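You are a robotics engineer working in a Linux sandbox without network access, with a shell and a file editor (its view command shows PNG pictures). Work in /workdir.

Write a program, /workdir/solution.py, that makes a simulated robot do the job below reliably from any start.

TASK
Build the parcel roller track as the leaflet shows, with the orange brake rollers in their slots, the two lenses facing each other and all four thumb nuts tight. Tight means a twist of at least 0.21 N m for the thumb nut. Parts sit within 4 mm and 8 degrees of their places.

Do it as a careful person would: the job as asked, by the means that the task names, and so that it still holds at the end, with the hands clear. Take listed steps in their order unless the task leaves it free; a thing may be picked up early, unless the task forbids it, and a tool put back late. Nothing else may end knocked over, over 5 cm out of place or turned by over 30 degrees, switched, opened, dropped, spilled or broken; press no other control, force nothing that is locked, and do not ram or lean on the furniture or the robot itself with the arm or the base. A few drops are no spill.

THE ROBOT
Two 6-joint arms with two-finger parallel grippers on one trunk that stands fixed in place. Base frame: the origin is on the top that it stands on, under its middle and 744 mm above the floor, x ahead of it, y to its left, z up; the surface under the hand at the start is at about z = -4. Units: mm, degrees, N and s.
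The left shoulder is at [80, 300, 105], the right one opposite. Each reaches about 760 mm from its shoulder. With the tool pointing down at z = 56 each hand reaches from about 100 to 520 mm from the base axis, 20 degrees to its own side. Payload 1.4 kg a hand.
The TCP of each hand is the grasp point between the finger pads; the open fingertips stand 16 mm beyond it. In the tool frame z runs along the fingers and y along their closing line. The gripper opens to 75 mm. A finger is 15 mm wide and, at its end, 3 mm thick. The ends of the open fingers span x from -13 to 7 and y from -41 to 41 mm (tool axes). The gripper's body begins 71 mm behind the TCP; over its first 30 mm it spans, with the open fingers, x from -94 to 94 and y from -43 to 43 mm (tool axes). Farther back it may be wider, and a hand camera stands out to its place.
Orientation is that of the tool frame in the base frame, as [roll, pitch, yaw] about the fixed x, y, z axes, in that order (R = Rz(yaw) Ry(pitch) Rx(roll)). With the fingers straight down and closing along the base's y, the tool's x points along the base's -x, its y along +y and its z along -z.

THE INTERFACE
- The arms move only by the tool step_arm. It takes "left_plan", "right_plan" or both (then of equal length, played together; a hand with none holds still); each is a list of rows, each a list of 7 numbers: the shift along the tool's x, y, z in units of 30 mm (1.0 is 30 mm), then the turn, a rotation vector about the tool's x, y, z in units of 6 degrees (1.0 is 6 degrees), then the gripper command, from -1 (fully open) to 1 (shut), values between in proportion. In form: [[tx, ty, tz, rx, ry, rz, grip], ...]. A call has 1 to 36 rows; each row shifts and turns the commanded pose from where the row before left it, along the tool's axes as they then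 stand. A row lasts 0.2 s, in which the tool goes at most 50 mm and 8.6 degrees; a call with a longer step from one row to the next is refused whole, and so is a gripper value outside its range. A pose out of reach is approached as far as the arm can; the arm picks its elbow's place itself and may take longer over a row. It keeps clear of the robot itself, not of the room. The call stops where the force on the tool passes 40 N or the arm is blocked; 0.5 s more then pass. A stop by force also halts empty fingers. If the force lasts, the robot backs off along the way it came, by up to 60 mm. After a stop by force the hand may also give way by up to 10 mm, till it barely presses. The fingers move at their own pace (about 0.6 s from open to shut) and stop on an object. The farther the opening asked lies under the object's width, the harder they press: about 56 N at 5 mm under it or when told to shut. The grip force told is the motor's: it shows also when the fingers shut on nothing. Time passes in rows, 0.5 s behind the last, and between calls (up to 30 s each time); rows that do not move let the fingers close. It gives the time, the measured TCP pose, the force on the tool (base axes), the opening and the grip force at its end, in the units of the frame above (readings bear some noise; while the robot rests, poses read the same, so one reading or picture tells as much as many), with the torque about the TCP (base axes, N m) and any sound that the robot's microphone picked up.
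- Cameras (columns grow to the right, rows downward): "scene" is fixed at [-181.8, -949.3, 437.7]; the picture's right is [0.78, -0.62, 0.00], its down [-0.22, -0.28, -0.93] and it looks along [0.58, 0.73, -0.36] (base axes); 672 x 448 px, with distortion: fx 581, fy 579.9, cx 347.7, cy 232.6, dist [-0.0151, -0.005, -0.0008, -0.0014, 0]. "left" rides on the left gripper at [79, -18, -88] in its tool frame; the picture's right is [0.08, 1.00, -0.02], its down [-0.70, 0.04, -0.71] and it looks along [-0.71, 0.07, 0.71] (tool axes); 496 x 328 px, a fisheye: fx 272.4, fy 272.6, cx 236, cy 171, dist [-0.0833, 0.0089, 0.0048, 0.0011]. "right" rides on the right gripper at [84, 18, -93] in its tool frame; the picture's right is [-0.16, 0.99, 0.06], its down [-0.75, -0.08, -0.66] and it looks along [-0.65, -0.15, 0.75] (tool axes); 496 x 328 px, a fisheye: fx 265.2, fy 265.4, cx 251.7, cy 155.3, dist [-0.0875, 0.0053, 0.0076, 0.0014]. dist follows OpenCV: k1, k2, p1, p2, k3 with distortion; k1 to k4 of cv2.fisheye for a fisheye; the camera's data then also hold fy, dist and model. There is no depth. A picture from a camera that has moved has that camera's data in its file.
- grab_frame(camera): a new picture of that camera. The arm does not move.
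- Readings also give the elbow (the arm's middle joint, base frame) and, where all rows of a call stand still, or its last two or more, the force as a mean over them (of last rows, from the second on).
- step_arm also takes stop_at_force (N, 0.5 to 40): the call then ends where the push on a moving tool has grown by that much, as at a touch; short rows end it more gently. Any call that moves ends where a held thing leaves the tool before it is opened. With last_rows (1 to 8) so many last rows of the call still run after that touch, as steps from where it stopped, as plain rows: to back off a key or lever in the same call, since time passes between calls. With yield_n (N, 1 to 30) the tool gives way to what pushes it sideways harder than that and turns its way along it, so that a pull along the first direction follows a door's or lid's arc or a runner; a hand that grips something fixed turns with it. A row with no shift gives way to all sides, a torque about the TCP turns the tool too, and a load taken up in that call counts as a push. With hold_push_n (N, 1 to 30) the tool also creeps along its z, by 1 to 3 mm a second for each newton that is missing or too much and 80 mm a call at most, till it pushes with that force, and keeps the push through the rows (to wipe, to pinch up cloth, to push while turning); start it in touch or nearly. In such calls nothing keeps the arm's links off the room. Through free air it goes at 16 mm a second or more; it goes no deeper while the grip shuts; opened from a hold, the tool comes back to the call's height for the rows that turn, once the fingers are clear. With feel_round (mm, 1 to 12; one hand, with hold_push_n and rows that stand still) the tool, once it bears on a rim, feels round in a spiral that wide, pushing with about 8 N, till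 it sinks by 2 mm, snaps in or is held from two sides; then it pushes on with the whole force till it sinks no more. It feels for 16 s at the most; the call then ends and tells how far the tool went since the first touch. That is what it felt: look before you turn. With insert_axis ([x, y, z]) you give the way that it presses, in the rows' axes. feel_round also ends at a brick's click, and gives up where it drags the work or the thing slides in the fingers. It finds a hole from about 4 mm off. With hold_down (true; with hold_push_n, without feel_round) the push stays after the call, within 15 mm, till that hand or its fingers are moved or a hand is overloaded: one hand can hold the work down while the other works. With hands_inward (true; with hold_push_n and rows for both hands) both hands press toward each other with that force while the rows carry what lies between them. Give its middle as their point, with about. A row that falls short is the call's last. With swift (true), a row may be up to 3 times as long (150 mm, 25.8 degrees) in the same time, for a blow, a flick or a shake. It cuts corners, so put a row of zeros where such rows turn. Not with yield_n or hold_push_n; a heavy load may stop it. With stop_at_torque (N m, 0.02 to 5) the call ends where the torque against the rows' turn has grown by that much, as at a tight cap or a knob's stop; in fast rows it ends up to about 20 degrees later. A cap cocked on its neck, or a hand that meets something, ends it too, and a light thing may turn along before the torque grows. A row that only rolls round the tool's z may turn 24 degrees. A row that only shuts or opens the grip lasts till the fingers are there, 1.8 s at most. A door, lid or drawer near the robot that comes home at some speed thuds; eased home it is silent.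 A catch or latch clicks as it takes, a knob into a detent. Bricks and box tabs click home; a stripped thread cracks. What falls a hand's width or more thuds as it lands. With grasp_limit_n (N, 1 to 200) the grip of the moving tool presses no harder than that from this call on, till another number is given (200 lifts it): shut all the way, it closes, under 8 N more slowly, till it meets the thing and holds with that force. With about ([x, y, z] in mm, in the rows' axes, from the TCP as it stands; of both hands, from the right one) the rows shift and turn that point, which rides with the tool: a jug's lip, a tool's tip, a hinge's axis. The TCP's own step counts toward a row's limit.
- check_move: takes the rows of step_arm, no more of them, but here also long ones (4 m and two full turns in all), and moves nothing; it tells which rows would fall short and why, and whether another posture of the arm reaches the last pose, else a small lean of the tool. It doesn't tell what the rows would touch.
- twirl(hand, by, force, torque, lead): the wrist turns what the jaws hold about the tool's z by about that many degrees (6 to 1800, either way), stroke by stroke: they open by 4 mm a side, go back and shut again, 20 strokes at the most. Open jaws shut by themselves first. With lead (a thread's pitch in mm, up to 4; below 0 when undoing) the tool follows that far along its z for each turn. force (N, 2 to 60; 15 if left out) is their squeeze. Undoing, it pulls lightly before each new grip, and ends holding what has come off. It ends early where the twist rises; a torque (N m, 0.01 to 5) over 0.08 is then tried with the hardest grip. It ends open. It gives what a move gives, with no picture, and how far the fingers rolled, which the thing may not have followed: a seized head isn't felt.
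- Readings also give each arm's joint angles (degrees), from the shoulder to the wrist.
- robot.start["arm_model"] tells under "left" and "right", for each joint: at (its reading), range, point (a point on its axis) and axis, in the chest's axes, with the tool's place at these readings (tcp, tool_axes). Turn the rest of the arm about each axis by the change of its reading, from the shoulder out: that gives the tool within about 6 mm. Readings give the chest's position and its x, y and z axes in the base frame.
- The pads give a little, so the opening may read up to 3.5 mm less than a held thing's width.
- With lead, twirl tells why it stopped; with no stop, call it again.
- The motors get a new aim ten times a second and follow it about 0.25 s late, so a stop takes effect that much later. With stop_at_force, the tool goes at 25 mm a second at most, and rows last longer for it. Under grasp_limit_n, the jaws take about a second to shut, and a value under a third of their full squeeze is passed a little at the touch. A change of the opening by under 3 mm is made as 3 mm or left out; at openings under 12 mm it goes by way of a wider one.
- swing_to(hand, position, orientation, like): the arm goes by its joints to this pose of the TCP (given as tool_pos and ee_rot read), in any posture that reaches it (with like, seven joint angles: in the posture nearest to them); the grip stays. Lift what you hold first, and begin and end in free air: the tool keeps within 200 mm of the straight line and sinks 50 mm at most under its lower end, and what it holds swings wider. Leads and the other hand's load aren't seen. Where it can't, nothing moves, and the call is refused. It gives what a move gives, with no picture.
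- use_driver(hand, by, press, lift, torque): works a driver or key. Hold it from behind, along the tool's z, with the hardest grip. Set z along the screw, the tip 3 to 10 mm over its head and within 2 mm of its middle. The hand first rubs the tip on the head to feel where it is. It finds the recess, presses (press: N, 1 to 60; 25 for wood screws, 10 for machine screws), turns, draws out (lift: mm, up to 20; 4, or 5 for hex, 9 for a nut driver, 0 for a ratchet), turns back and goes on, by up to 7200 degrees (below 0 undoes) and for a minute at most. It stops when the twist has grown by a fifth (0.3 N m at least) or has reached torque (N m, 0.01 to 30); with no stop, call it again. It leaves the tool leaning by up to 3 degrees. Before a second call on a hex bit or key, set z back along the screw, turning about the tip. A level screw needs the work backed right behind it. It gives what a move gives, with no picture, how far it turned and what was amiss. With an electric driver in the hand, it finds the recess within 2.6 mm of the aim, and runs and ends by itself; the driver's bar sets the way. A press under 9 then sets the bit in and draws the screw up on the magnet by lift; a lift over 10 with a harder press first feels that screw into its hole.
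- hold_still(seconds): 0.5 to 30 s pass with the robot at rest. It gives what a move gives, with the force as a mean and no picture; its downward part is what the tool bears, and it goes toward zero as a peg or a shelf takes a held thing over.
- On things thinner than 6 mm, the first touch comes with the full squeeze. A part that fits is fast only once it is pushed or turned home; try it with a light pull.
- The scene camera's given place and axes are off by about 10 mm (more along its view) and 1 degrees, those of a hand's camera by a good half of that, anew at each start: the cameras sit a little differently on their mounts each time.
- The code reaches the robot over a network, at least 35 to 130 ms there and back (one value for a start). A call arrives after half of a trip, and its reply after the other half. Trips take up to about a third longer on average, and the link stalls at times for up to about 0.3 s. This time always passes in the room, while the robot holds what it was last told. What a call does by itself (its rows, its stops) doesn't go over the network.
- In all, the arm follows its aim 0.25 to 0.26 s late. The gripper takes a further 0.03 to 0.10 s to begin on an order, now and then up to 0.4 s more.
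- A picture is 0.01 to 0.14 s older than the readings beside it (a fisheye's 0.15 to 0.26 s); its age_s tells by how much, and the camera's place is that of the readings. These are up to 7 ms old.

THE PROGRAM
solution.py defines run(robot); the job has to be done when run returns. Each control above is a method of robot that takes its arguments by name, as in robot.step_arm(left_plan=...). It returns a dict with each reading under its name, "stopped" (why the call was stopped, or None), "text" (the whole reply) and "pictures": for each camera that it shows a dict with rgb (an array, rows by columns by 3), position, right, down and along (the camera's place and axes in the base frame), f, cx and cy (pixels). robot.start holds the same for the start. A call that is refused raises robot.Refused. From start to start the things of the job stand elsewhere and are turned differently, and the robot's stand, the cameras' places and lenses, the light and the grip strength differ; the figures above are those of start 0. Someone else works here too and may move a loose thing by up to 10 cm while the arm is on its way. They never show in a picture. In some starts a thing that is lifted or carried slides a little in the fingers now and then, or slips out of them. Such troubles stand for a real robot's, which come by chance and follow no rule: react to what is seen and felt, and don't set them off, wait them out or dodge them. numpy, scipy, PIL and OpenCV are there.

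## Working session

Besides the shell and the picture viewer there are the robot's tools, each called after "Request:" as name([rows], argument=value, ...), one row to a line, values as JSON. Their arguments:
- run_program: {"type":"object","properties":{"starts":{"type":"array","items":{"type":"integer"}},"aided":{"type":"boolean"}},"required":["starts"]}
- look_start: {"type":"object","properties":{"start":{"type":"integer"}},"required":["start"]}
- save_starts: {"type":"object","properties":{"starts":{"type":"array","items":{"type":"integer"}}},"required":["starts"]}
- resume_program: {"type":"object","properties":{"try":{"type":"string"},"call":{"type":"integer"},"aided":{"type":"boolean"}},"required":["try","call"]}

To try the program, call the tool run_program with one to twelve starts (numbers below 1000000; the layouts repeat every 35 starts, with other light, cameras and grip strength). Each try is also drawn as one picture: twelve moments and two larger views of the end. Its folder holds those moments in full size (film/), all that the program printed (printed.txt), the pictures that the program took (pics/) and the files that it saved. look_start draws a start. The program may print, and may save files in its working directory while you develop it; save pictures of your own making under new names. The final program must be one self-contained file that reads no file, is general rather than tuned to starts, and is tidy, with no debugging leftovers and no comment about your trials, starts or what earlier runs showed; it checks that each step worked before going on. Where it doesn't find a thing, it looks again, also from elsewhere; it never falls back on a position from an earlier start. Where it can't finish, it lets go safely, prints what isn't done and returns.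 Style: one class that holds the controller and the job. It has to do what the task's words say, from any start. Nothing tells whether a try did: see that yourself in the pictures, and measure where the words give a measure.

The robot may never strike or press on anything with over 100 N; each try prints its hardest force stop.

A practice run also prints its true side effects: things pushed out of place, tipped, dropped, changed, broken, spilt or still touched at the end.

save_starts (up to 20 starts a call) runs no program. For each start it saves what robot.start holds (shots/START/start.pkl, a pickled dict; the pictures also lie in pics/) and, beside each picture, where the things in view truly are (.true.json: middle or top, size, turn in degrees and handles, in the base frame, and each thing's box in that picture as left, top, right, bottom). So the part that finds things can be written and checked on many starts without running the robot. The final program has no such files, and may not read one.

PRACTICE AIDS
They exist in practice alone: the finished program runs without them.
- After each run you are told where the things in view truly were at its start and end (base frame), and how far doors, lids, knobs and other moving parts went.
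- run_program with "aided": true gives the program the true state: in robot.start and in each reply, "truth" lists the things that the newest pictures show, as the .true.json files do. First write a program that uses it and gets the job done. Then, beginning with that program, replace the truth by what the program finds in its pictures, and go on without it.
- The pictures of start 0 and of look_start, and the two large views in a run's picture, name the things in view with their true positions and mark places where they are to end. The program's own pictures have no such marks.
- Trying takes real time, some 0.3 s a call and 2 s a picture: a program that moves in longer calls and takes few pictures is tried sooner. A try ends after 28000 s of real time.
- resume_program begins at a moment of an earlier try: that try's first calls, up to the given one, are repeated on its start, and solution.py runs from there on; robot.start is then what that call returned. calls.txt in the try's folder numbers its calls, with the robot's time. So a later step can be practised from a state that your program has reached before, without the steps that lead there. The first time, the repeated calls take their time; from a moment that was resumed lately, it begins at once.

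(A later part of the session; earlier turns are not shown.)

```bash
cd /workdir; wc -l src/*.py dev/*.py; ls runs | tail -20; ls runs/022_start16; cat runs/022_start16/say.txt | head -150
```

```text
   247 src/00_head.py
    28 src/05_init.py
   151 src/10_model.py
   273 src/20_vision.py
   197 src/30_motion.py
   307 src/40_survey.py
   122 src/50_plan.py
   264 src/60_handle.py
    65 src/70_job.py
    32 dev/aid.py
    61 dev/common.py
    22 dev/e1.py
    35 dev/e2.py
    10 dev/e3.py
    23 dev/e4.py
    11 dev/e5.py
     3 dev/full.py
  1851 total
020_start30
020_start31
020_start33
020_start5
020_start9
021_start0
021_start1
021_start10
021_start13
021_start14
021_start15
021_start16
021_start18
021_start23
021_start4
021_start6
021_start8
022_start1
022_start16
022_start4
calls.txt
cp_0116_rail.pkl
cp_0212_rail.pkl
cp_0332_rail.pkl
cp_0431_rail.pkl
cp_0502_rail.pkl
cp_0513_rail.pkl
cp_0516_end.pkl
film
film.png
pics
printed.txt
rec.pkl
say.txt
solution.py
84 sizes [0.78 1.01 1.21 1.02 1.19 1.03 1.21 1.04 1.2  1.05]
84 leaflet [474.77 100.89   6.22 434.34] 0.32313615
84 leaflet [ 598.04 -746.54    6.3   428.57] 0.1881245
84 slots -120.0 [-0.94 -0.95 -0.91 -0.91  0.96 -0.83  0.97 -0.87]
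87 calibrate left 0.62 [103.84  -2.02] [0.46 5.85]
90 calibrate left 0.51 [103.69   0.85] [0.39 5.2 ]
93 calibrate left 0.48 [103.77   1.35] [0.34 4.95]
93 calibrate left 0.48 [103.77   1.35] [0.34 4.95]
96 calibrate left 0.66 [104.07   0.37] [0.32 4.91]
102 calibrate right 0.55 [104.14   1.13] [0.3  4.53]
105 calibrate right 0.53 [104.01   2.26] [0.23 4.09]
108 calibrate right 0.45 [104.08   2.02] [0.22 4.03]
111 calibrate right 0.55 [104.08   2.51] [0.21 4.  ]
114 calibrate right 0.68 [104.33   0.87] [0.19 3.98]
116 leaflet [473.87  99.72   6.32 433.34] 0.3648558
116 leaflet [ 598.86 -750.57    6.74  434.72] 0.21586503
116 == rail right 2.19 [ 0.  0. -1.] [-0.    0.   21.74] [ 406.59 -135.83] to [  0. -69.] True t 234.2
123 at grip 0.6 [ 0.65 -0.48 -0.98 -0.3  -0.19 -0.  ]
124 width 18.7 18.78
126 held 0.57 [-1.12  0.37  0.37 -0.27  0.05  0.21]
129 hover [ -1.7   0.5  92.1  -1.7   0.3 105.3] sd [0.7 0.7] sh [0.52 0.76] [-1.4  0.2  0.2 -0.5  0.7  0. ] [0.4, 0.9, -2.3]
131 near [ 1.5 -2.6 80.1  1.9 -2.6 80.6] sd [0.6 0.6] sh [0.58 0.79] [-1.4  0.2  0.4 -0.5  0.3  0.1] [-0.5, -2.7, -3.7]
134 set [ 0.1  0.2 75.6  0.7  0.2 76.7] sd [0.7 0.8] sh [0.54 0.84] [-1.4  0.3  0.4 -0.5  0.3  0.2] [-0.1, 0.5, -2.6]
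135 in [ 0.   0.4 73.8  0.7  0.4 71.7] sd [0.8 0.9] sh [0.54 0.84] [-1.4  0.3  0.4 -0.5  0.3  0.2] [-0.7, -0.2, -1.9]
137 in2 [ 1.1 -3.7 73.8  1.1 -3.8 69.8] sd [0.5 0.6] sh [0.54 0.84] [-1.6  0.3  0.5 -0.4  0.8  0.1] [-0.5, -1.2, -1.1]
139 near [ 3.  -0.5 79.9  3.7 -0.4 80.1] sd [0.6 0.6] sh [0.57 0.8 ] [-1.6  0.3  0.6 -0.4  0.7  0.2] [-1.0, -0.3, -3.6]
146 set [-0.2  0.3 77.9  0.5  0.4 74.5] sd [0.8 0.9] sh [0.57 0.81] [-1.6  0.4  0.6 -0.4  0.8  0.1] [-1.1, -0.6, -3.2]
147 in [-0.5 -1.1 69.9  0.1 -1.1 70.2] sd [1.  1.1] sh [0.57 0.81] [-1.6  0.4  0.6 -0.4  0.8  0.1] [0.7, 0.5, -3.0]
149 in2 [-0.7 -2.2 61.2 -1.1 -2.2 58.9] sd [0.5 0.6] sh [0.55 0.83] [-1.7  0.4  0.6 -0.2  0.8  0.1] [-0.3, 1.4, -1.7]
152 down [-1.9 -3.5  3.3 -0.7 -3.4  0.5] sd [0.5 0.5] sh [0.63 0.91] [-1.8  0.5  0.7 -0.2  0.9  0.1] [-0.5, 0.8, -0.6]
154 down [-1.9 -3.7  3.4 -0.8 -3.6  0.1] sd [0.5 0.5] sh [0.61 0.93] [-1.9  0.6  0.6 -0.   1.   0.1] [0.3, 0.9, -0.4]
156 near [ 3.3 -1.1 78.2  2.7 -1.1 79.2] sd [0.6 0.6] sh [0.56 0.8 ] [-1.8  0.6  0.7 -0.1  0.8  0.1] [-0.7, -1.1, -3.8]
159 set [-0.5  0.3 76.4  0.3  0.3 75.7] sd [0.7 0.7] sh [0.57 0.85] [-1.7  0.6  0.7 -0.1  0.7  0.1] [-0.1, 0.2, -3.2]
160 in [-0.4  0.6 74.6  0.3  0.6 71.6] sd [0.8 0.9] sh [0.57 0.85] [-1.7  0.6  0.7 -0.1  0.7  0.1] [0.1, -0.3, -3.7]
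162 in2 [-0.3 -2.2 63.5 -1.1 -2.2 61.8] sd [0.5 0.5] sh [0.55 0.85] [-1.6  0.6  0.7 -0.   0.6  0.1] [0.5, 1.4, -3.0]
165 down [-2.5 -2.7  2.7 -0.6 -2.5  0.5] sd [0.5 0.5] sh [0.6  0.93] [-1.8  0.6  0.7 -0.   0.7  0.1] [0.5, 0.2, 0.3]
167 down [-2.4 -2.9  2.8 -0.5 -2.7  0.5] sd [0.5 0.5] sh [0.63 0.92] [-1.8  0.6  0.7 -0.1  0.6  0.2] [1.0, 0.5, -2.4]
169 near [ 0.1 -1.6 80.6  0.1 -1.6 83. ] sd [0.6 0.6] sh [0.58 0.76] [-1.8  0.6  0.7 -0.   0.6  0.1] [-1.8, -2.4, -4.7]
173 set [-1.3  0.  78.5 -1.   0.  74.7] sd [0.6 0.6] sh [0.56 0.82] [-1.7  0.6  0.7 -0.   0.6  0.2] [0.3, 0.4, -3.1]
174 in [-1.6 -0.3 73.2 -1.5 -0.3 72.7] sd [0.8 0.9] sh [0.56 0.82] [-1.7  0.6  0.7 -0.   0.6  0.2] [1.2, 0.8, -1.3]
176 in2 [-1.9 -1.  73.2 -1.9 -1.  71.8] sd [0.5 0.6] sh [0.58 0.82] [-1.8  0.6  0.7 -0.   1.1  0.1] [-0.7, 2.4, 4.7]
178 near [ 1.3 -2.  79.3  1.5 -1.9 78.4] sd [0.6 0.6] sh [0.56 0.79] [-1.9  0.6  0.8 -0.1  1.1  0.1] [-0.3, -1.4, -3.7]
185 set [ 0.3 -0.6 76.6  0.3 -0.6 76.3] sd [0.9 1.1] sh [0.56 0.8 ] [-1.9  0.6  0.8 -0.1  1.1  0.1] [0.1, 0.4, -3.5]
186 in [-0.2 -1.5 72.1 -0.4 -1.5 74.2] sd [1.  1.2] sh [0.56 0.8 ] [-1.9  0.6  0.8 -0.1  1.1  0.1] [-0.2, 1.6, -1.9]
188 in2 [-0.5 -2.4 62.2  0.4 -2.4 58. ] sd [0.5 0.5] sh [0.58 0.86] [-2.   0.6  0.9 -0.1  1.1  0.1] [0.4, -0.3, -3.8]
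191 down [-2.  -2.3  2.8 -0.5 -2.2  0.5] sd [0.5 0.5] sh [0.63 0.94] [-1.9  0.6  0.8 -0.1  0.9  0.1] [0.9, 0.7, -1.5]
193 down [-2.1 -2.4  2.7 -0.5 -2.3  0.1] sd [0.5 0.5] sh [0.62 0.93] [-1.9  0.7  0.8  0.   1.   0.1] [0.5, 1.9, -0.1]
195 near [ 2.7 -3.  79.7  2.  -3.1 80. ] sd [0.6 0.6] sh [0.55 0.82] [-1.9  0.7  0.9  0.   0.7  0.1] [-1.1, -1.7, -4.7]
200 set [ 0.   0.6 75.3 -0.7  0.6 75.3] sd [0.9 1. ] sh [0.55 0.83] [-1.9  0.7  0.9 -0.   0.7  0.1] [-0.4, -0.8, -4.6]
201 in [ 0.1  0.5 74.2 -0.1  0.5 72.3] sd [1. 1.] sh [0.55 0.83] [-1.9  0.7  0.9 -0.   0.7  0.1] [-0.9, -0.5, -3.2]
203 in2 [-0.1 -2.1 70.3  2.9 -1.8 71.8] sd [0.5 0.6] sh [0.55 0.83] [-2.   0.7  0.9  0.1  0.7  0.1] [0.8, -1.0, 0.2]
203 TROUBLE the rail doesn't go in
212 == rail right 2.22 [ 0.  0. -1.] [-0.    0.   21.75] [ 404.76 -131.6 ] to [  0. -69.] True t 394.6
218 at grip 0.65 [-1.24 -0.31 -0.01  0.12 -0.03  0.07]
219 width 18.7 18.8
221 held 0.54 [-0.86  0.18 -0.74 -0.32  0.18 -0.2 ]
224 hover [  0.3   0.2  90.3  -1.8  -0.6 110.3] sd [0.7 0.7] sh [0.5  0.76] [-0.3  0.1 -1.3 -0.4  0.2 -0.1] [-0.3, 0.4, -3.7]
226 near [-0.5 -2.3 81.   5.4 -1.8 79.2] sd [0.6 0.6] sh [0.48 0.82] [-0.7  0.  -1.3 -0.5  0.8 -0.3] [-0.6, -0.6, -3.9]
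230 set [ 0.1  0.4 76.8 -0.1  0.4 74.6] sd [0.7 0.8] sh [0.49 0.8 ] [-0.8 -0.  -1.3 -0.5  0.9 -0.4] [0.9, -0.8, -3.1]
231 in [-0.5 -1.2 69.  -0.8 -1.2 69. ] sd [1. 1.] sh [0.49 0.8 ] [-0.8 -0.  -1.3 -0.5  0.9 -0.4] [-0.5, 0.1, -4.4]
233 in2 [-0.3 -1.  62.5 -3.  -1.4 68.2] sd [0.5 0.6] sh [0.54 0.85] [-0.6 -0.1 -1.3 -0.5 -0.2 -0.1] [0.4, 1.1, 0.4]
236 down [-1.  -1.3 48.5 -3.  -2.  68. ] sd [0.5 0.6] sh [0.59 0.94] [-0.5 -0.  -1.2 -0.2 -0.2 -0. ] [-0.9, 0.0, 0.9]
238 down [-0.9 -1.2 48.4 -3.2 -2.  68.3] sd [0.5 0.5] sh [0.58 0.91] [-0.5 -0.  -1.2 -0.2 -0.2 -0. ] [0.6, 3.1, 1.2]
240 near [-1.9 -2.4 53.   4.2 -2.1 64.9] sd [0.6 0.6] sh [0.6  0.85] [ 0.3  0.  -1.4 -0.3 -3.7 -0.4] [-0.4, -1.8, -12.5]
248 set [-1.8 -1.9 53.7  0.4 -1.9 64.7] sd [1.  1.1] sh [0.53 0.84] [ 0.5  0.  -1.5 -0.3 -4.  -0.4] [1.1, -0.3, -7.9]
249 in [-1.9 -2.5 56.   0.5 -2.3 63.2] sd [1.1 1.1] sh [0.53 0.84] [ 0.5  0.  -1.5 -0.3 -4.  -0.4] [-2.1, -2.9, -10.7]
251 in2 [-1.4 -2.  60.4 -1.7 -2.1 69.1] sd [0.5 0.6] sh [0.55 0.87] [ 1.3 -0.  -1.7 -0.3 -5.8 -0.4] [0.2, 3.1, -1.5]
253 near [ -1.3  -2.3  72.7   5.1  -3.2 102.7] sd [0.6 0.6] sh [0.58 0.79] [ 1.4 -0.1 -1.8 -0.4 -6.  -0.4] [0.7, 1.5, -1.8]
261 set [-1.1 -2.3 66.5 -0.3 -2.9 87.1] sd [0.9 0.8] sh [0.57 0.8 ] [ 1.4 -0.2 -1.9 -0.4 -5.9 -0.5] [-1.1, -2.7, -4.2]
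262 in [-1.5 -2.4 61.2 -1.1 -2.7 75. ] sd [1. 1.] sh [0.57 0.8 ] [ 1.4 -0.2 -1.9 -0.4 -5.9 -0.5] [0.6, 0.0, -2.5]
264 in2 [-1.3 -1.  51.7 -1.3 -1.4 68.1] sd [0.5 0.5] sh [0.58 0.86] [ 2.1 -0.1 -1.8 -0.5 -7.  -0.2] [-0.3, 1.7, -1.5]
267 down [-0.6 -2.3  4.4  1.1 -2.3 -3.6] sd [0.5 0.5] sh [0.65 0.96] [ 2.  -0.1 -1.9 -0.7 -6.5 -0.1] [-0.1, 0.1, -0.9]
269 down [-0.9 -2.6  5.5  1.3 -2.5 -4.5] sd [0.5 0.5] sh [0.66 0.95] [ 1.7 -0.1 -1.9 -0.6 -6.1 -0.2] [1.3, 3.2, 0.3]
271 near [-1.7 -1.5 36.1 -0.4 -1.6 47.7] sd [0.5 0.6] sh [0.64 0.83] [ 1.6 -0.1 -2.  -0.5 -5.5 -0. ] [0.8, -4.1, -20.4]
279 set [-2.9 -1.6 38.3  0.8 -1.5 48.5] sd [1. 1.] sh [0.65 0.83] [ 1.6 -0.  -2.  -0.3 -5.6 -0. ] [0.1, -6.3, -21.6]
280 in [-2.8 -1.7 38.5  1.  -1.6 48.2] sd [1.  1.1] sh [0.65 0.83] [ 1.6 -0.  -2.  -0.3 -5.6 -0. ] [-0.6, -5.1, -20.1]
282 in2 [-2.5 -1.6 39.3 -0.  -1.5 48.2] sd [0.5 0.5] sh [0.66 0.84] [ 1.6  0.  -2.3 -0.3 -5.9 -0.1] [-3.3, -5.8, -17.2]
285 down [-0.4 -3.1  3.9 -1.3 -3.2 -1.9] sd [0.5 0.5] sh [0.63 0.95] [ 1.7  0.  -2.4 -0.5 -5.9 -0.1] [0.8, 1.3, -3.1]
287 down [-0.1 -3.   3.9 -1.1 -3.2 -2.6] sd [0.5 0.5] sh [0.64 0.97] [ 1.7  0.  -2.4 -0.6 -5.7 -0.1] [-0.1, -0.8, -2.8]
289 near [-1.4 -1.8 39.1 -0.7 -1.9 50.6] sd [0.5 0.6] sh [0.67 0.85] [ 1.4  0.1 -2.4 -0.2 -5.1  0.1] [-1.0, -2.4, -20.6]
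297 set [-4.7 -1.1 41.1 -1.8 -1.  51.9] sd [0.9 1. ] sh [0.65 0.84] [ 1.5  0.2 -2.5  0.  -5.2  0.1] [1.3, -1.7, -19.5]
298 in [-4.5 -1.  41.2 -1.5 -0.9 51.5] sd [1. 1.] sh [0.65 0.84] [ 1.5  0.2 -2.5  0.  -5.2  0.1] [-0.5, -5.3, -19.5]
300 in2 [-2.8 -1.5 40.1 -0.5 -1.5 50.1] sd [0.5 0.5] sh [0.61 0.84] [ 1.7  0.2 -2.9 -0.1 -5.8 -0.1] [-3.2, -6.7, -16.3]
303 down [-1.2 -3.1  5.3 -1.3 -3.2 -2.4] sd [0.5 0.5] sh [0.63 0.98] [ 1.8  0.1 -3.2 -0.5 -5.7 -0. ] [-0.1, -0.4, -2.2]
305 down [-0.5 -3.1  5.2 -1.  -3.3 -3. ] sd [0.5 0.5] sh [0.65 0.9 ] [ 1.8  0.  -3.2 -0.6 -5.6 -0. ] [1.3, 2.4, 0.6]
307 near [-1.5 -1.4 39.8 -0.4 -1.5 52.3] sd [0.5 0.6] sh [0.62 0.85] [ 1.8  0.  -3.5 -0.4 -5.1  0. ] [0.6, -2.5, -19.6]
315 set [-4.3 -1.2 39.2 -1.1 -1.1 49.1] sd [1. 1.] sh [0.64 0.84] [ 1.7  0.1 -3.6 -0.3 -5.1 -0. ] [0.2, -4.8, -20.1]
316 in [-5.   0.6 41.5 -3.7  0.5 53.8] sd [1.1 1.2] sh [0.64 0.84] [ 1.7  0.1 -3.6 -0.3 -5.1 -0. ] [-0.8, -5.3, -19.4]
318 in2 [-2.3 -1.2 38.9  0.7 -1.2 50.5] sd [0.5 0.5] sh [0.58 0.84] [ 2.   0.2 -3.6 -0.3 -6.  -0.1] [-0.7, -5.3, -17.8]
321 down [-1.1 -2.8  5.  -0.7 -2.9 -2. ] sd [0.5 0.5] sh [0.61 0.99] [ 2.1  0.1 -3.7 -0.5 -6.  -0.1] [0.7, 2.0, -0.5]
323 down [-0.8 -2.8  4.5 -0.6 -2.8 -2.1] sd [0.5 0.5] sh [0.64 0.9 ] [ 2.2  0.1 -3.9 -0.5 -6.1 -0. ] [-0.3, 0.9, -1.7]
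323 TROUBLE the rail doesn't go in
332 == rail right 2.36 [ 0.  0. -1.] [-0.    0.   21.71] [401.66 -81.25] to [  0. -69.] True t 585.2
340 at grip 0.66 [-0.72 -0.99  0.32  0.05  0.29 -0.05]
341 width 18.7 18.75
343 held 0.6 [ 0.4   0.38 -0.29 -0.17  0.13 -0.05]
346 hover [  3.   -0.5  92.3   1.5  -0.8 102.6] sd [0.7 0.7] sh [0.51 0.85] [ 1.1  0.2 -1.7  0.1  1.2 -0.4] [0.1, 0.3, -2.4]
348 near [ 0.1  3.3 79.4 -1.7  3.2 79.6] sd [0.6 0.6] sh [0.5  0.86] [ 1.2  0.1 -1.9  0.1  1.6 -0.5] [-0.1, -0.3, -3.4]
356 set [-0.2  0.1 77.3 -0.   0.1 72.9] sd [0.9 1.1] sh [0.56 0.82] [ 1.3 -0.  -1.9 -0.   1.6 -0.5] [1.2, 1.0, -3.3]
357 in [-0.9 -1.4 74.8 -0.2 -1.4 77.1] sd [1.  1.2] sh [0.56 0.82] [ 1.3 -0.  -1.9 -0.   1.6 -0.5] [-0.6, 0.2, -2.8]
359 in2 [ 1.9 -7.7 76.5 -0.4 -8.  65.8] sd [0.5 0.6] sh [0.55 0.86] [ 1.1 -0.  -2.   0.1  2.6 -0.4] [1.6, 1.6, 5.4]
361 near [-1.8  1.5 86.4 -5.1  1.1 94.1] sd [0.6 0.6] sh [0.54 0.73] [ 1.1  0.  -2.   0.1  2.6 -0.4] [0.1, 1.5, -1.3]
369 set [-0.1  0.3 79.3  0.4  0.2 73. ] sd [1.1 1.2] sh [0.54 0.84] [ 1.2  0.1 -2.1  0.2  2.6 -0.4] [-0.3, 0.0, -3.3]
370 in [-1.8 -4.2 75.1 -1.  -4.2 72. ] sd [1.2 1.3] sh [0.54 0.84] [ 1.2  0.1 -2.1  0.2  2.6 -0.4] [-0.3, -0.6, -2.3]
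372 in2 [ 1.5 -8.3 75.6 -0.4 -8.6 66.3] sd [0.5 0.6] sh [0.54 0.86] [ 1.1 -0.  -2.1  0.1  2.9 -0.2] [0.4, 1.6, 5.6]
374 near [-1.3  3.9 81.2 -1.9  3.9 84.7] sd [0.6 0.6] sh [0.52 0.83] [ 1.2 -0.1 -2.1  0.1  2.9 -0.2] [0.2, 2.0, -3.0]
381 set [ 0.2 -0.1 76.6  0.5 -0.1 73.2] sd [0.9 1. ] sh [0.53 0.83] [ 1.2 -0.1 -2.1  0.   2.9 -0.2] [0.3, -1.2, -3.5]
382 in [ 0.3 -0.4 75.   0.6 -0.5 68.2] sd [0.9 1. ] sh [0.53 0.83] [ 1.2 -0.1 -2.1  0.   2.9 -0.2] [-0.9, -1.9, -4.2]
384 in2 [ 3.9 -7.4 74.8  1.5 -7.7 66.6] sd [0.5 0.6] sh [0.51 0.87] [ 0.8 -0.1 -2.1  0.   3.9 -0.1] [1.1, -0.8, 2.6]
386 near [-1.9  3.4 82.3 -3.6  3.2 85.5] sd [0.6 0.6] sh [0.5  0.79] [ 0.8 -0.2 -2.1 -0.1  4.  -0.1] [-0.2, 0.2, -3.4]
394 set [ 1.7  1.4 79.9  1.5  1.3 74.5] sd [1.  1.1] sh [0.48 0.87] [ 0.8 -0.2 -2.  -0.1  4.  -0.1] [-1.3, -0.4, -4.1]
395 in [ 0.2 -2.5 74.4  0.2 -2.5 69.9] sd [1.1 1.2] sh [0.48 0.87] [ 0.8 -0.2 -2.  -0.1  4.  -0.1] [0.2, 0.0, -2.7]
397 in2 [-0.  -6.2 74.3  0.7 -6.2 66.4] sd [0.5 0.6] sh [0.51 0.85] [ 0.5 -0.2 -2.1 -0.2  4.9 -0. ] [0.0, -1.4, 2.7]
399 near [ 2.7  3.2 83.1 -0.6  3.  87.2] sd [0.6 0.6] sh [0.5  0.82] [ 0.5 -0.3 -2.1 -0.3  5.   0. ] [0.5, 0.2, -2.1]
401 set [ 1.   0.  75.2  1.1  0.  74.9] sd [0.5 0.5] sh [0.51 0.84] [ 0.5 -0.3 -2.1 -0.3  5.  -0. ] [-0.4, -1.3, -4.6]
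402 in [ 0.5 -0.9 73.9  1.7 -0.9 70.4] sd [0.7 0.8] sh [0.51 0.84] [ 0.5 -0.3 -2.1 -0.3  5.  -0. ] [-1.3, -0.6, -3.2]
404 in2 [-0.2 -3.  73.7  0.4 -3.1 65.7] sd [0.5 0.6] sh [0.52 0.85] [-0.1 -0.4 -2.1 -0.3  6.5 -0.1] [0.3, -0.1, -0.9]
406 near [ 3.3  3.9 82.8  0.5  3.7 85.9] sd [0.6 0.6] sh [0.48 0.79] [-0.2 -0.5 -2.1 -0.4  6.6 -0.1] [0.6, 1.0, -1.6]
409 set [ 1.1 -0.5 75.1  0.  -0.5 74.8] sd [0.7 0.7] sh [0.5  0.85] [-0.2 -0.6 -2.1 -0.6  6.7 -0.1] [-0.4, -0.7, -3.4]
410 in [ 1.1 -0.7 74.4  1.9 -0.7 74. ] sd [0.8 0.9] sh [0.5  0.85] [-0.2 -0.6 -2.1 -0.6  6.7 -0.1] [-0.7, -2.4, -3.6]
412 in2 [-1.5 -1.4 58.7 -3.2 -1.6 66. ] sd [0.6 0.6] sh [0.51 0.85] [ 0.3 -0.5 -2.  -0.6  4.9 -0.1] [-0.9, -1.1, -2.2]
415 down [-1.6 -0.9 47.6 -3.4 -1.6 66.5] sd [0.6 0.6] sh [0.52 0.96] [ 0.3 -0.6 -1.8 -0.6  5.5 -0. ] [-0.3, -1.3, -1.4]
417 down [-1.6 -1.1 47.6 -3.4 -1.7 66.9] sd [0.6 0.6] sh [0.51 0.96] [ 0.3 -0.6 -1.8 -0.6  5.4 -0. ] [-1.2, -0.5, 1.2]
417 TROUBLE the rail doesn't go in
421 unconfirmed rail 0.0
427 unconfirmed rail 0.0
428 unconfirmed rail 0.0
429 unconfirmed rail 0.0
429 TROUBLE the rail isn't where it should be
440 == rail left 2.38 [ 0.  0. -1.] [-0.    0.   21.73] [376.12 302.75] to [ 0. 69.] True t 750.3
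451 at grip 0.7 [-0.14  0.67 -0.47 -1.72  0.04  0.04]
452 width 18.7 18.77
454 held 0.53 [ 0.2  -0.04  0.34  0.19  0.3   0.05]
458 hover [  1.2  -1.1  99.4  -2.   -1.2 103. ] sd [1.1 1.2] sh [0.5 0. ] [-0.6 -0.1  0.7  0.3 -0.   0. ] [-0.8, 0.1, -3.3]
460 near [ 0.7  3.5 80.8  5.   3.9 77.2] sd [1.  1.1] sh [0.5 0. ] [-0.6 -0.1  0.9  0.4  0.2  0.1] [-0.2, 0.3, -3.5]
463 other [ 1.2  4.5 80.3  4.8  4.7 76.9] sd [1. 1.] sh [0.64 0.  ] [-0.8 -0.1  1.   0.4  0.1  0. ] [0.2, 0.2, -3.1]
471 set [ 0.2  0.  77.6  0.3  0.  73.7] sd [1.2 1.3] sh [0.54 0.  ] [-0.7 -0.1  0.8  0.4  0.2  0.1] [0.6, 0.8, -3.2]
472 in [ 0.3  0.1 69.5  0.1  0.1 68.5] sd [1.3 1.4] sh [0.54 0.  ] [-0.7 -0.1  0.8  0.4  0.2  0.1] [-0.3, 0.6, -2.9]
474 in2 [ 0.6  1.5 61.8  3.7  1.7 60.8] sd [1.  1.1] sh [0.54 0.  ] [-0.5 -0.   0.8  0.4  0.3  0.2] [0.5, -1.0, -2.3]
477 unconfirmed rail 0.0
478 down [ 0.  -0.7 76.9 -0.1 10.5 -8. ] sd [1.  1.3] sh [0.34 0.  ] [-4.9  0.4  0.1  0.7 16.1  1.2] [-0.1, -0.2, 1.0]
480 down [ 1.6  0.6 69.9 -3.1  7.5  2.1] sd [0.9 1.1] sh [0.58 0.  ] [-4.   0.1  1.2  0.1 12.9  0.6] [-0.4, 0.5, 0.4]
482 near [ 0.4  2.7 80.7  3.8  2.9 80.4] sd [1.1 1.2] sh [0.49 0.  ] [-4.   0.2  1.7  0.2 12.7  0.5] [0.4, -0.2, -2.8]
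485 other [ 0.2  3.  80.7  1.8  3.1 81.9] sd [1.1 1.1] sh [0.57 0.  ] [-4.   0.1  2.1  0.3 12.5  0.3] [1.0, -0.6, -3.4]
492 set [-0.3 -0.1 75.7 -1.1 -0.2 75.5] sd [1.3 1.4] sh [0.49 0.  ] [-3.9  0.1  1.8  0.3 12.5  0.3] [0.4, 0.4, -3.2]
493 in [-0.2  1.  73.5 -0.3  1.  69.2] sd [1.3 1.4] sh [0.49 0.  ] [-3.9  0.1  1.8  0.3 12.5  0.3] [1.2, -0.2, -2.8]
495 in2 [ 1.1  0.6 60.1  1.3  0.7 58.1] sd [1.1 1.2] sh [0.49 0.  ] [-4.   0.1  1.7  0.4 12.6  0.3] [0.0, -1.0, -3.4]
498 unconfirmed rail 0.0
499 unconfirmed rail 0.0
500 unconfirmed rail 0.0
```

```bash
cd /workdir; cat src/00_head.py src/05_init.py
```

```text
"""Builds the parcel roller track with two soft arms and their hand cameras.

The program keeps one Kalman filter over the arms' calibration, the kit's size and every part's pose. Each picture
updates it by fitting the outlines of the parts' models to the edges seen. All moves are aimed in that estimate.
Lengths are in mm and angles in degrees.
"""
from contextlib import contextmanager, suppress
from functools import cache
from itertools import islice, product

import cv2
import numpy as np
from scipy.optimize import linear_sum_assignment
from scipy.spatial import ConvexHull
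from scipy.spatial.transform import Rotation


class Record:
    """Named values."""

    def __init__(self, **values):
        vars(self).update(values)


HANDS = ("left", "right")
OTHER = {"left": "right", "right": "left"}
SIDE = {"left": 1, "right": -1}

# The arm: each joint's offset from the one before and its axis, then the TCP's offset from the last joint.
LINKS = np.array([[0, 0, 0], [20, 0, 105], [0, 0, 264], [-60, 0, 245], [0, 0, 74], [0, 0, 0]], float)
AXES = np.eye(3)[[2, 1, 1, 1, 0, 2]]
TCP = np.array([44, 0, 166.3])
LIMITS = np.array([[-144, -80, 26, -85, -75, -115], [144, 112, 168, 85.5, 75, 115]])
WEIGHTS = [(1, 13.7, (0, 0, 130)), (2, 9.8, (-50, 0, 120)), (3, 4.9, (0, 0, 55)), (5, 9.8, (10, 0, 55))]
SAG = np.array([0, 0.045, 0.02, 0.42, 0.6, 0.85])  # degrees that a link droops under each N m
PLAY = np.array([0.22, 0.06, 0.04, 0.05, 0.10, 0.10])  # how far a link trails its motor
GIVE = np.degrees(1 / np.array([80, 80, 80, 10, 10, 10]))  # degrees that a motor yields to each N m
FRICTION = np.array([0.44, 0.36, 0.36, 0.76, 0.66, 0.82])  # how far an unloaded motor trails its command
DRAG = np.array([0, 0.12, 0.125, 0.4, 0.6, 0.6])  # how much farther under each N m
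JERK = np.array([0.08, 0.18, 0.22, 0.16, 0.10, 0.14])  # by how much a joint that moves misses its aim
SLACK = np.array([0.10, 0.08, 0.08, 0.15, 0.15, 0.20])  # what the calibration leaves unexplained
REST = {hand: np.array([15.0 * SIDE[hand], -35, 75, 78, 0, 0]) for hand in HANDS}
# The left arm's postures for looking over the bench, with the camera on one side of the fingers and then on the other.
SWEEP = np.array([[swing, 0, 85, 77, 36 * way, -96 * way]
                  for way, swings in ((1, (-45, -20, 10, 35, 60)), (-1, (80, 50, 20, -10, -40, -65, -90))) for swing in swings])
# Where on the base plate the left hand looks to calibrate itself, from how far, how steeply and toward which bearing.
CLOSE_VIEWS = ((0, 330, 55, -45), (-150, 200, 60, -60), (-260, 200, 80, 30), (-200, 170, 35, -20), (-100, 200, 85, 0))
FULL_OPENING = 75.0
PADS = np.array([0, 0, 10.0])  # the middle of what the fingertips touch, in the tool's frame
TILTS = np.r_[-54:-42:3, -42:42:6, 42:55:3]  # of the fingers against a part's upright
# A finger's cross sections: z, its thickness at the front, the x and thickness of its ridge, the x of its back edge.
FINGER = ((16, 2.5, 0, 2.7, -4.5), (0, 7, -5, 7.3, -16), (-20, 13.5, -13, 15, -32), (-40, 21, -24, 27, -56),
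          (-56, 26, -35, 44, -90), (-80, 26, -35, 44, -90))
# Boxes round the arm, by the frame that they ride on: -1 is the foot, 0 to 5 the joints, 6 the tool.
HULL = {-1: [((-42, 42), (-42, 42), (0, 140)), ((-38, 38), (-102, 102), (0, 8))],
        1: [((-36, 36), (-42, 42), (-35, 300))],
        2: [((-92, -28), (-36, 36), (-10, 280))],
        3: [((-85, 30), (-32, 32), (0, 108))],
        6: [((-75, -13), (-31, 31), (-170, -100)), ((-94, 6), (-48, 48), (-100, -66))]}

# The kit at size 1, in the base plate's frame: x along the arrow, z up from the bench.
KIT = Record(plate=12.0, stud_x=156.0, stud_y=69.0, stud_r=4.0, stud_top=81.0, thread=66.0, post_x=-185.0, post_y=69.0,
             post_w=5.0, post_top=62.0, pocket_x=186.0, pocket_top=32.0, pocket_in_x=5.8, pocket_in_y=51.8,
             pocket_out_x=8.8, pocket_out_y=54.6, tail=-80.2, neck=39.6, tip=80.8, shaft=7.3, barb=21.7,
             pitch=36.0, slot=4.0, slot_floor=20.5, axis=38.0, hole=4.4, barrel=57.3, axle=3.2, lens_z=36.5, lens_r=8.3)
# How each part is held and put in: its width and the height of the grip on it, how far the fingertips reach beyond that,
# the grip's turns about z and shifts along x, the turns about z and about x that leave the part the same, how far it sinks
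# onto its seat, and its weight in N.
FITS = {kind: Record(width=width, height=height, depth=depth, sides=sides, shifts=shifts, yaws=yaws, spins=spins, entry=entry,
                     weight=weight)
        for kinds, width, height, depth, sides, shifts, yaws, spins, entry, weight in (
            (["rail"], 18, 17, 12, [0], (0, -36, 36, -72, 72), (0, 180), [0], 69, 2.7),
            (["bar"], 18, 11, 7, [0], range(-90, 91, 30), (0, 180), [0], 35, 1.3),
            (["roller", "brake"], 28, 0, 6, [0], (0, -15, 15), (0, 180), (0, -10, 10, -20, 20), 11, 0.6),
            (["nut"], 27.5, 11, 5, [0], [0], range(0, 360, 15), [0], 15, 0.1),
            (["sensor", "reflector"], 24, 36, 9, (0, 90, 180, 270), [0], [0], [0], 25, 0.3),
            (["stop"], 8, 60, 11, [0], (0, -20, 20), (0, 180), [0], 20, 0.7)) for kind in kinds}
# How each part shows from above: how many there are, the pictures' layer and the contrast that counts as faint in it, the
# heights at which it shows, how high its origin lies, half its length, and the turn after which it looks the same.
SIGNS = {kind: Record(count=count, layer=layer, faint=faint, levels=levels, lift=lift, reach=reach, period=period)
         for kind, count, layer, faint, levels, lift, reach, period in (
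             ("base", 1, "yellow", 0.15, [12.05], 0, 82, 360),
             ("rail", 2, "bright", 0.08, [33], 0, 170, 180),
             ("bar", 2, "green", 0.12, [14], 0, 170, 180),
             ("roller", 6, "blue", 0.15, [25], 20.3, 60, 180),
             ("brake", 2, "orange", 0.25, [25], 20.3, 60, 180),
             ("sensor", 1, "yellow", 0.2, [8, 44], 0, 17, 90),
             ("reflector", 1, "red", 0.2, [8, 46], 0, 17, 90),
             ("stop", 1, "dark", 0.08, [32, 52, 72], 5.7, 50, 180),
             ("nut", 4, "dark", 0.1, [13], 0, 14, 1))}
# A nut: how high over its seat the thread takes, its pitch, how far the fingers open round it, their squeeze in N while it
# runs down, and the twists in N m that the wrist reads, friction included, when it is snug and when it is tight.
NUT = Record(start=7.0, pitch=1.25, spare=16.0, squeeze=12, snug=0.25, tight=0.55)
RACKS = {"roller": (44, 24, 9), "brake": (44, 24, 9), "stop": (33, 24, 27)}  # half length, half width and height
BLOCKS = ("sensor", "reflector")
# The leaflet at width 1: its height, its lean, and the middle and the scale of its view from above.
LEAFLET = Record(height=0.722, lean=30.0, plan=(0, -0.315, 0.116), scale=0.000728)
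CELL = 2.5  # of the maps of the bench
MIDDLE, BENCH = ((60, 540), (-400, 440)), ((-150, 850), (-900, 850))
HUES = {"red": 0.0, "orange": 23.0, "yellow": 50.0, "green": 125.0, "blue": 218.0}
SHADES = {"hole": 0.1, "dark": 0.4, "plate": 0.7, "bench": 1.0, "rail": 1.5, "steel": 1.6, "shank": 0.8, "white": 2.0,
          "red": 0.7, "orange": 0.9, "yellow": 1.3, "green": 0.6, "blue": 0.8, "wood": 0.6, "arm": 0.4}
CLEAREST_FIRST = ["base", "roller", "bar", "brake", "sensor", "reflector", "rail", "stop", "nut"]
TONES = list(HUES) + [tone for tone in SHADES if tone not in HUES]


def rot(vector):
    return cv2.Rodrigues(np.radians(np.asarray(vector, float)))[0]


def rotvec(matrix):
    return Rotation.from_matrix(matrix).as_rotvec(degrees=True)


def pose(place=(0, 0, 0), turn=None):
    result = np.eye(4)
    result[:3, 3] = place
    if turn is not None:
        result[:3, :3] = turn
    return result


def nudge(delta):
    return pose(delta[:3], rot(delta[3:6]))


def inverse(frame):
    return pose(-frame[:3, :3].T @ frame[:3, 3], frame[:3, :3].T)


def apply(frame, points):
    shift = frame[:3, 3] if frame.ndim == 2 else frame[:, None, :3, 3]
    return np.asarray(points, float) @ frame[..., :3, :3].swapaxes(-1, -2) + shift


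def unit(vectors):
    return vectors / (np.linalg.norm(vectors, axis=-1, keepdims=True) + 1e-12)


def wrap(angle, period=360.0):
    return (angle + period / 2) % period - period / 2


def yaw_of(frame):
    return np.degrees(np.arctan2(frame[1, 0], frame[0, 0]))


def adjoint(frame):
    """Takes a small shift and turn along a frame's own axes to the same motion in the axes that it is given in."""
    turn, (x, y, z) = frame[:3, :3], np.radians(frame[:3, 3])
    result = np.zeros((6, 6))
    result[:3, :3] = result[3:, 3:] = turn
    result[:3, 3:] = np.array([[0, -z, y], [z, 0, -x], [-y, x, 0]]) @ turn
    return result


def box(xs, ys, zs):
    return np.array(list(product(xs, ys, zs)), float)


def can(radius, ends, at=(0, 0, 0), axis=2, sides=20):
    angles = np.arange(sides) * 2 * np.pi / sides
    radius *= 1 + (np.pi / sides) ** 2 / 4
    points = [(radius * np.cos(angle), radius * np.sin(angle), end) for end in ends for angle in angles]
    return np.roll(points, axis + 1, axis=1) + at


def mesh(solids):
    """Faces and edges of a shape made of convex solids, each given as (tone, corner points)."""
    planes, owners, edges, first = [], [], [], 0
    for number, (_, points) in enumerate(solids):
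        hull = ConvexHull(points)
        _, keep, face = np.unique(hull.equations.round(4) + 0.0, axis=0, return_index=True, return_inverse=True)
        face = face.ravel() + len(planes)
        for own, (corners, neighbours) in enumerate(zip(hull.simplices + first, hull.neighbors)):
            edges += [(corners[k - 2], corners[k - 1], face[own], face[other])
                      for k, other in enumerate(neighbours) if face[own] < face[other]]
        planes += list(hull.equations[keep])
        owners += [number] * len(keep)
        first += len(points)
    planes, owners, edges = np.array(planes), np.array(owners), np.array(edges)
    corners = np.vstack([points for _, points in solids])
    return Record(corners=corners, planes=planes, owners=owners, edges=edges,
                  starts=np.searchsorted(owners, np.arange(len(solids))),
                  tones=np.array([TONES.index(tone) for tone, _ in solids])[owners],
                  sharp=(planes[edges[:, 2], :3] * planes[edges[:, 3], :3]).sum(1) < 0.3,
                  low=corners.min(0), high=corners.max(0))


def lattice(low, high, step):
    return box(*(np.linspace(a, b, int((b - a) / step) + 2) for a, b in zip(low, high)))


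def distance_to(shape, points):
    """How far points lie outside a shape at the least; negative inside."""
    return np.maximum.reduceat(points @ shape.planes[:, :3].T + shape.planes[:, 3], shape.starts, axis=-1).min(-1)


def finger_sections(opening):
    """The corners of both fingers' cross sections from tip to root, in the tool's frame."""
    return np.array([[[(x, side * (opening / 2 + y), z) for x, y in ((7.5, 0), (7.5, front), (ridge, thick), (back, 2), (back, 0))]
                      for z, front, ridge, thick, back in FINGER] for side in (-1, 1)])


@cache
def finger_mesh(opening):
    return mesh([("arm", part.reshape(-1, 3)) for finger in finger_sections(opening) for part in (finger[:3], finger[2:])])


def kit_solids(k=KIT):
    """The parts' shapes at size 1. Their origins lie in the middle of the underside, a roller's on its axis."""
    skin = 0.1
    base = [("plate", box((-200, 200), (-90, 90), (0, k.plate))),
            ("yellow", box((k.tail, k.neck), (-k.shaft, k.shaft), (k.plate, k.plate + skin))),
            ("yellow", np.vstack([box([k.neck], (-k.barb, k.barb), (k.plate, k.plate + skin)),
                                  box([k.tip], [0], (k.plate, k.plate + skin))])),
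            ("plate", box((k.pocket_x - k.pocket_out_x, k.pocket_x + k.pocket_out_x),
                          (-k.pocket_out_y, k.pocket_out_y), (k.plate, k.pocket_top))),
            ("hole", box((k.pocket_x - k.pocket_in_x, k.pocket_x + k.pocket_in_x),
                         (-k.pocket_in_y, k.pocket_in_y), (k.pocket_top, k.pocket_top + skin)))]
    for x, y in product((-k.stud_x, k.stud_x), (-k.stud_y, k.stud_y)):
        base += [("shank", can(k.stud_r, (k.plate, k.thread), (x, y, 0), sides=12)),
                 ("steel", np.vstack([can(k.stud_r, (k.thread, k.stud_top - 1.5), (x, y, 0), sides=12),
                                      can(k.stud_r - 1, [k.stud_top], (x, y, 0), sides=12)]))]
    for tone, y in (("red", k.post_y), ("yellow", -k.post_y)):
        wide, narrow = (-k.post_w, k.post_w), (1.2 - k.post_w, k.post_w - 1.2)
        base.append((tone, np.vstack([box(wide, wide, (k.plate, k.post_top - 3)),
                                      box(narrow, narrow, [k.post_top])]) + (k.post_x, y, 0)))
    slots = (np.arange(8) - 3.5) * k.pitch
    rail = [("rail", box((-170, 170), (-9, 9), (0, k.slot_floor)))]
    rail += [("rail", box(span, (-9, 9), (k.slot_floor, 34))) for span in zip([-170, *slots + k.slot], [*slots - k.slot, 170])]

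    def holes(top):
        return [("hole", can(k.hole, (top, top + skin), (x, 0, 0), sides=12)) for x in (-k.stud_x, k.stud_x)]

    def roller(tone):
        return [(tone, can(14, (-k.barrel, k.barrel), axis=0, sides=28)), ("steel", can(k.axle, (-76, 76), axis=0, sides=12))]

    def block(tone, lens):
        return [(tone, box((-12, 12), (-12, 12), (0, 50))), (lens, can(k.lens_r, (12, 12.5), (0, 0, k.lens_z), axis=0))]

    return {"base": base, "rail": rail + holes(34), "bar": [("green", box((-170, 170), (-9, 9), (0, 20)))] + holes(20),
            "roller": roller("blue"), "brake": roller("orange"),
            "nut": [("dark", can(13.65, (4, 16), sides=24)), ("hole", can(4.15, (16, 16 + skin), sides=12)),
                    ("shank", can(7.5, (0, 4), sides=12))],
            "stop": [("dark", box((-50, 50), (-4, 4), (0, 75)))],
            "sensor": block("yellow", "hole"), "reflector": block("red", "white")}


class Trouble(Exception):
    """A step did not work."""


class Job:
    def __init__(self, robot):
        self.robot, self.random = robot, np.random.default_rng(0)
        self.meshes = {kind: mesh(solids) for kind, solids in kit_solids().items()}
        self.mean, self.cov = np.zeros(0), np.zeros((0, 0))
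        self.unknowns([0.05, 5], [1, -5])
        self.base, self.parts, self.furniture, self.arm = None, [], [], {}
        self.steps, self.extent, self.last_seen, self.reply = [], None, {}, robot.start
        for hand in HANDS:
            tool = self.tool_reading(robot.start, hand)
            arm = self.arm[hand] = Record(foot=np.array([60.0, 300 * SIDE[hand], 0]), aim=tool, grip=-1.0, held=None,
                                          width=FULL_OPENING, play=np.zeros(6), trim=np.zeros((2, 6)))
            arm.joints = self.joints_for(hand, tool)
            arm.offsets, arm.slack = self.unknowns([0.7, 0.7, 0.7, 2.5, 2, 2.5]), self.unknowns(SLACK)
            arm.stand = self.unknowns([7, 3.5, 3, 0.25, 0.3, 0], [0, 0, 0, 0, -1.1, 0])
            mount = inverse(tool) @ self.camera_pose(robot.start["pictures"][hand])
            arm.camera = self.new_thing("camera", hand, mount, [5, 4, 7, 0.5, 0.6, 0.4])
            arm.fingers = Record(kind="arm", parent=hand)
            arm.hull = {link: Record(kind="arm", parent=hand, mesh=mesh([("arm", box(*span)) for span in spans]))
                        for link, spans in HULL.items()}
            arm.hull[7] = Record(kind="arm", parent=hand, mesh=mesh([("arm", self.camera_points(mount))]))
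            self.read(hand, tool)
```

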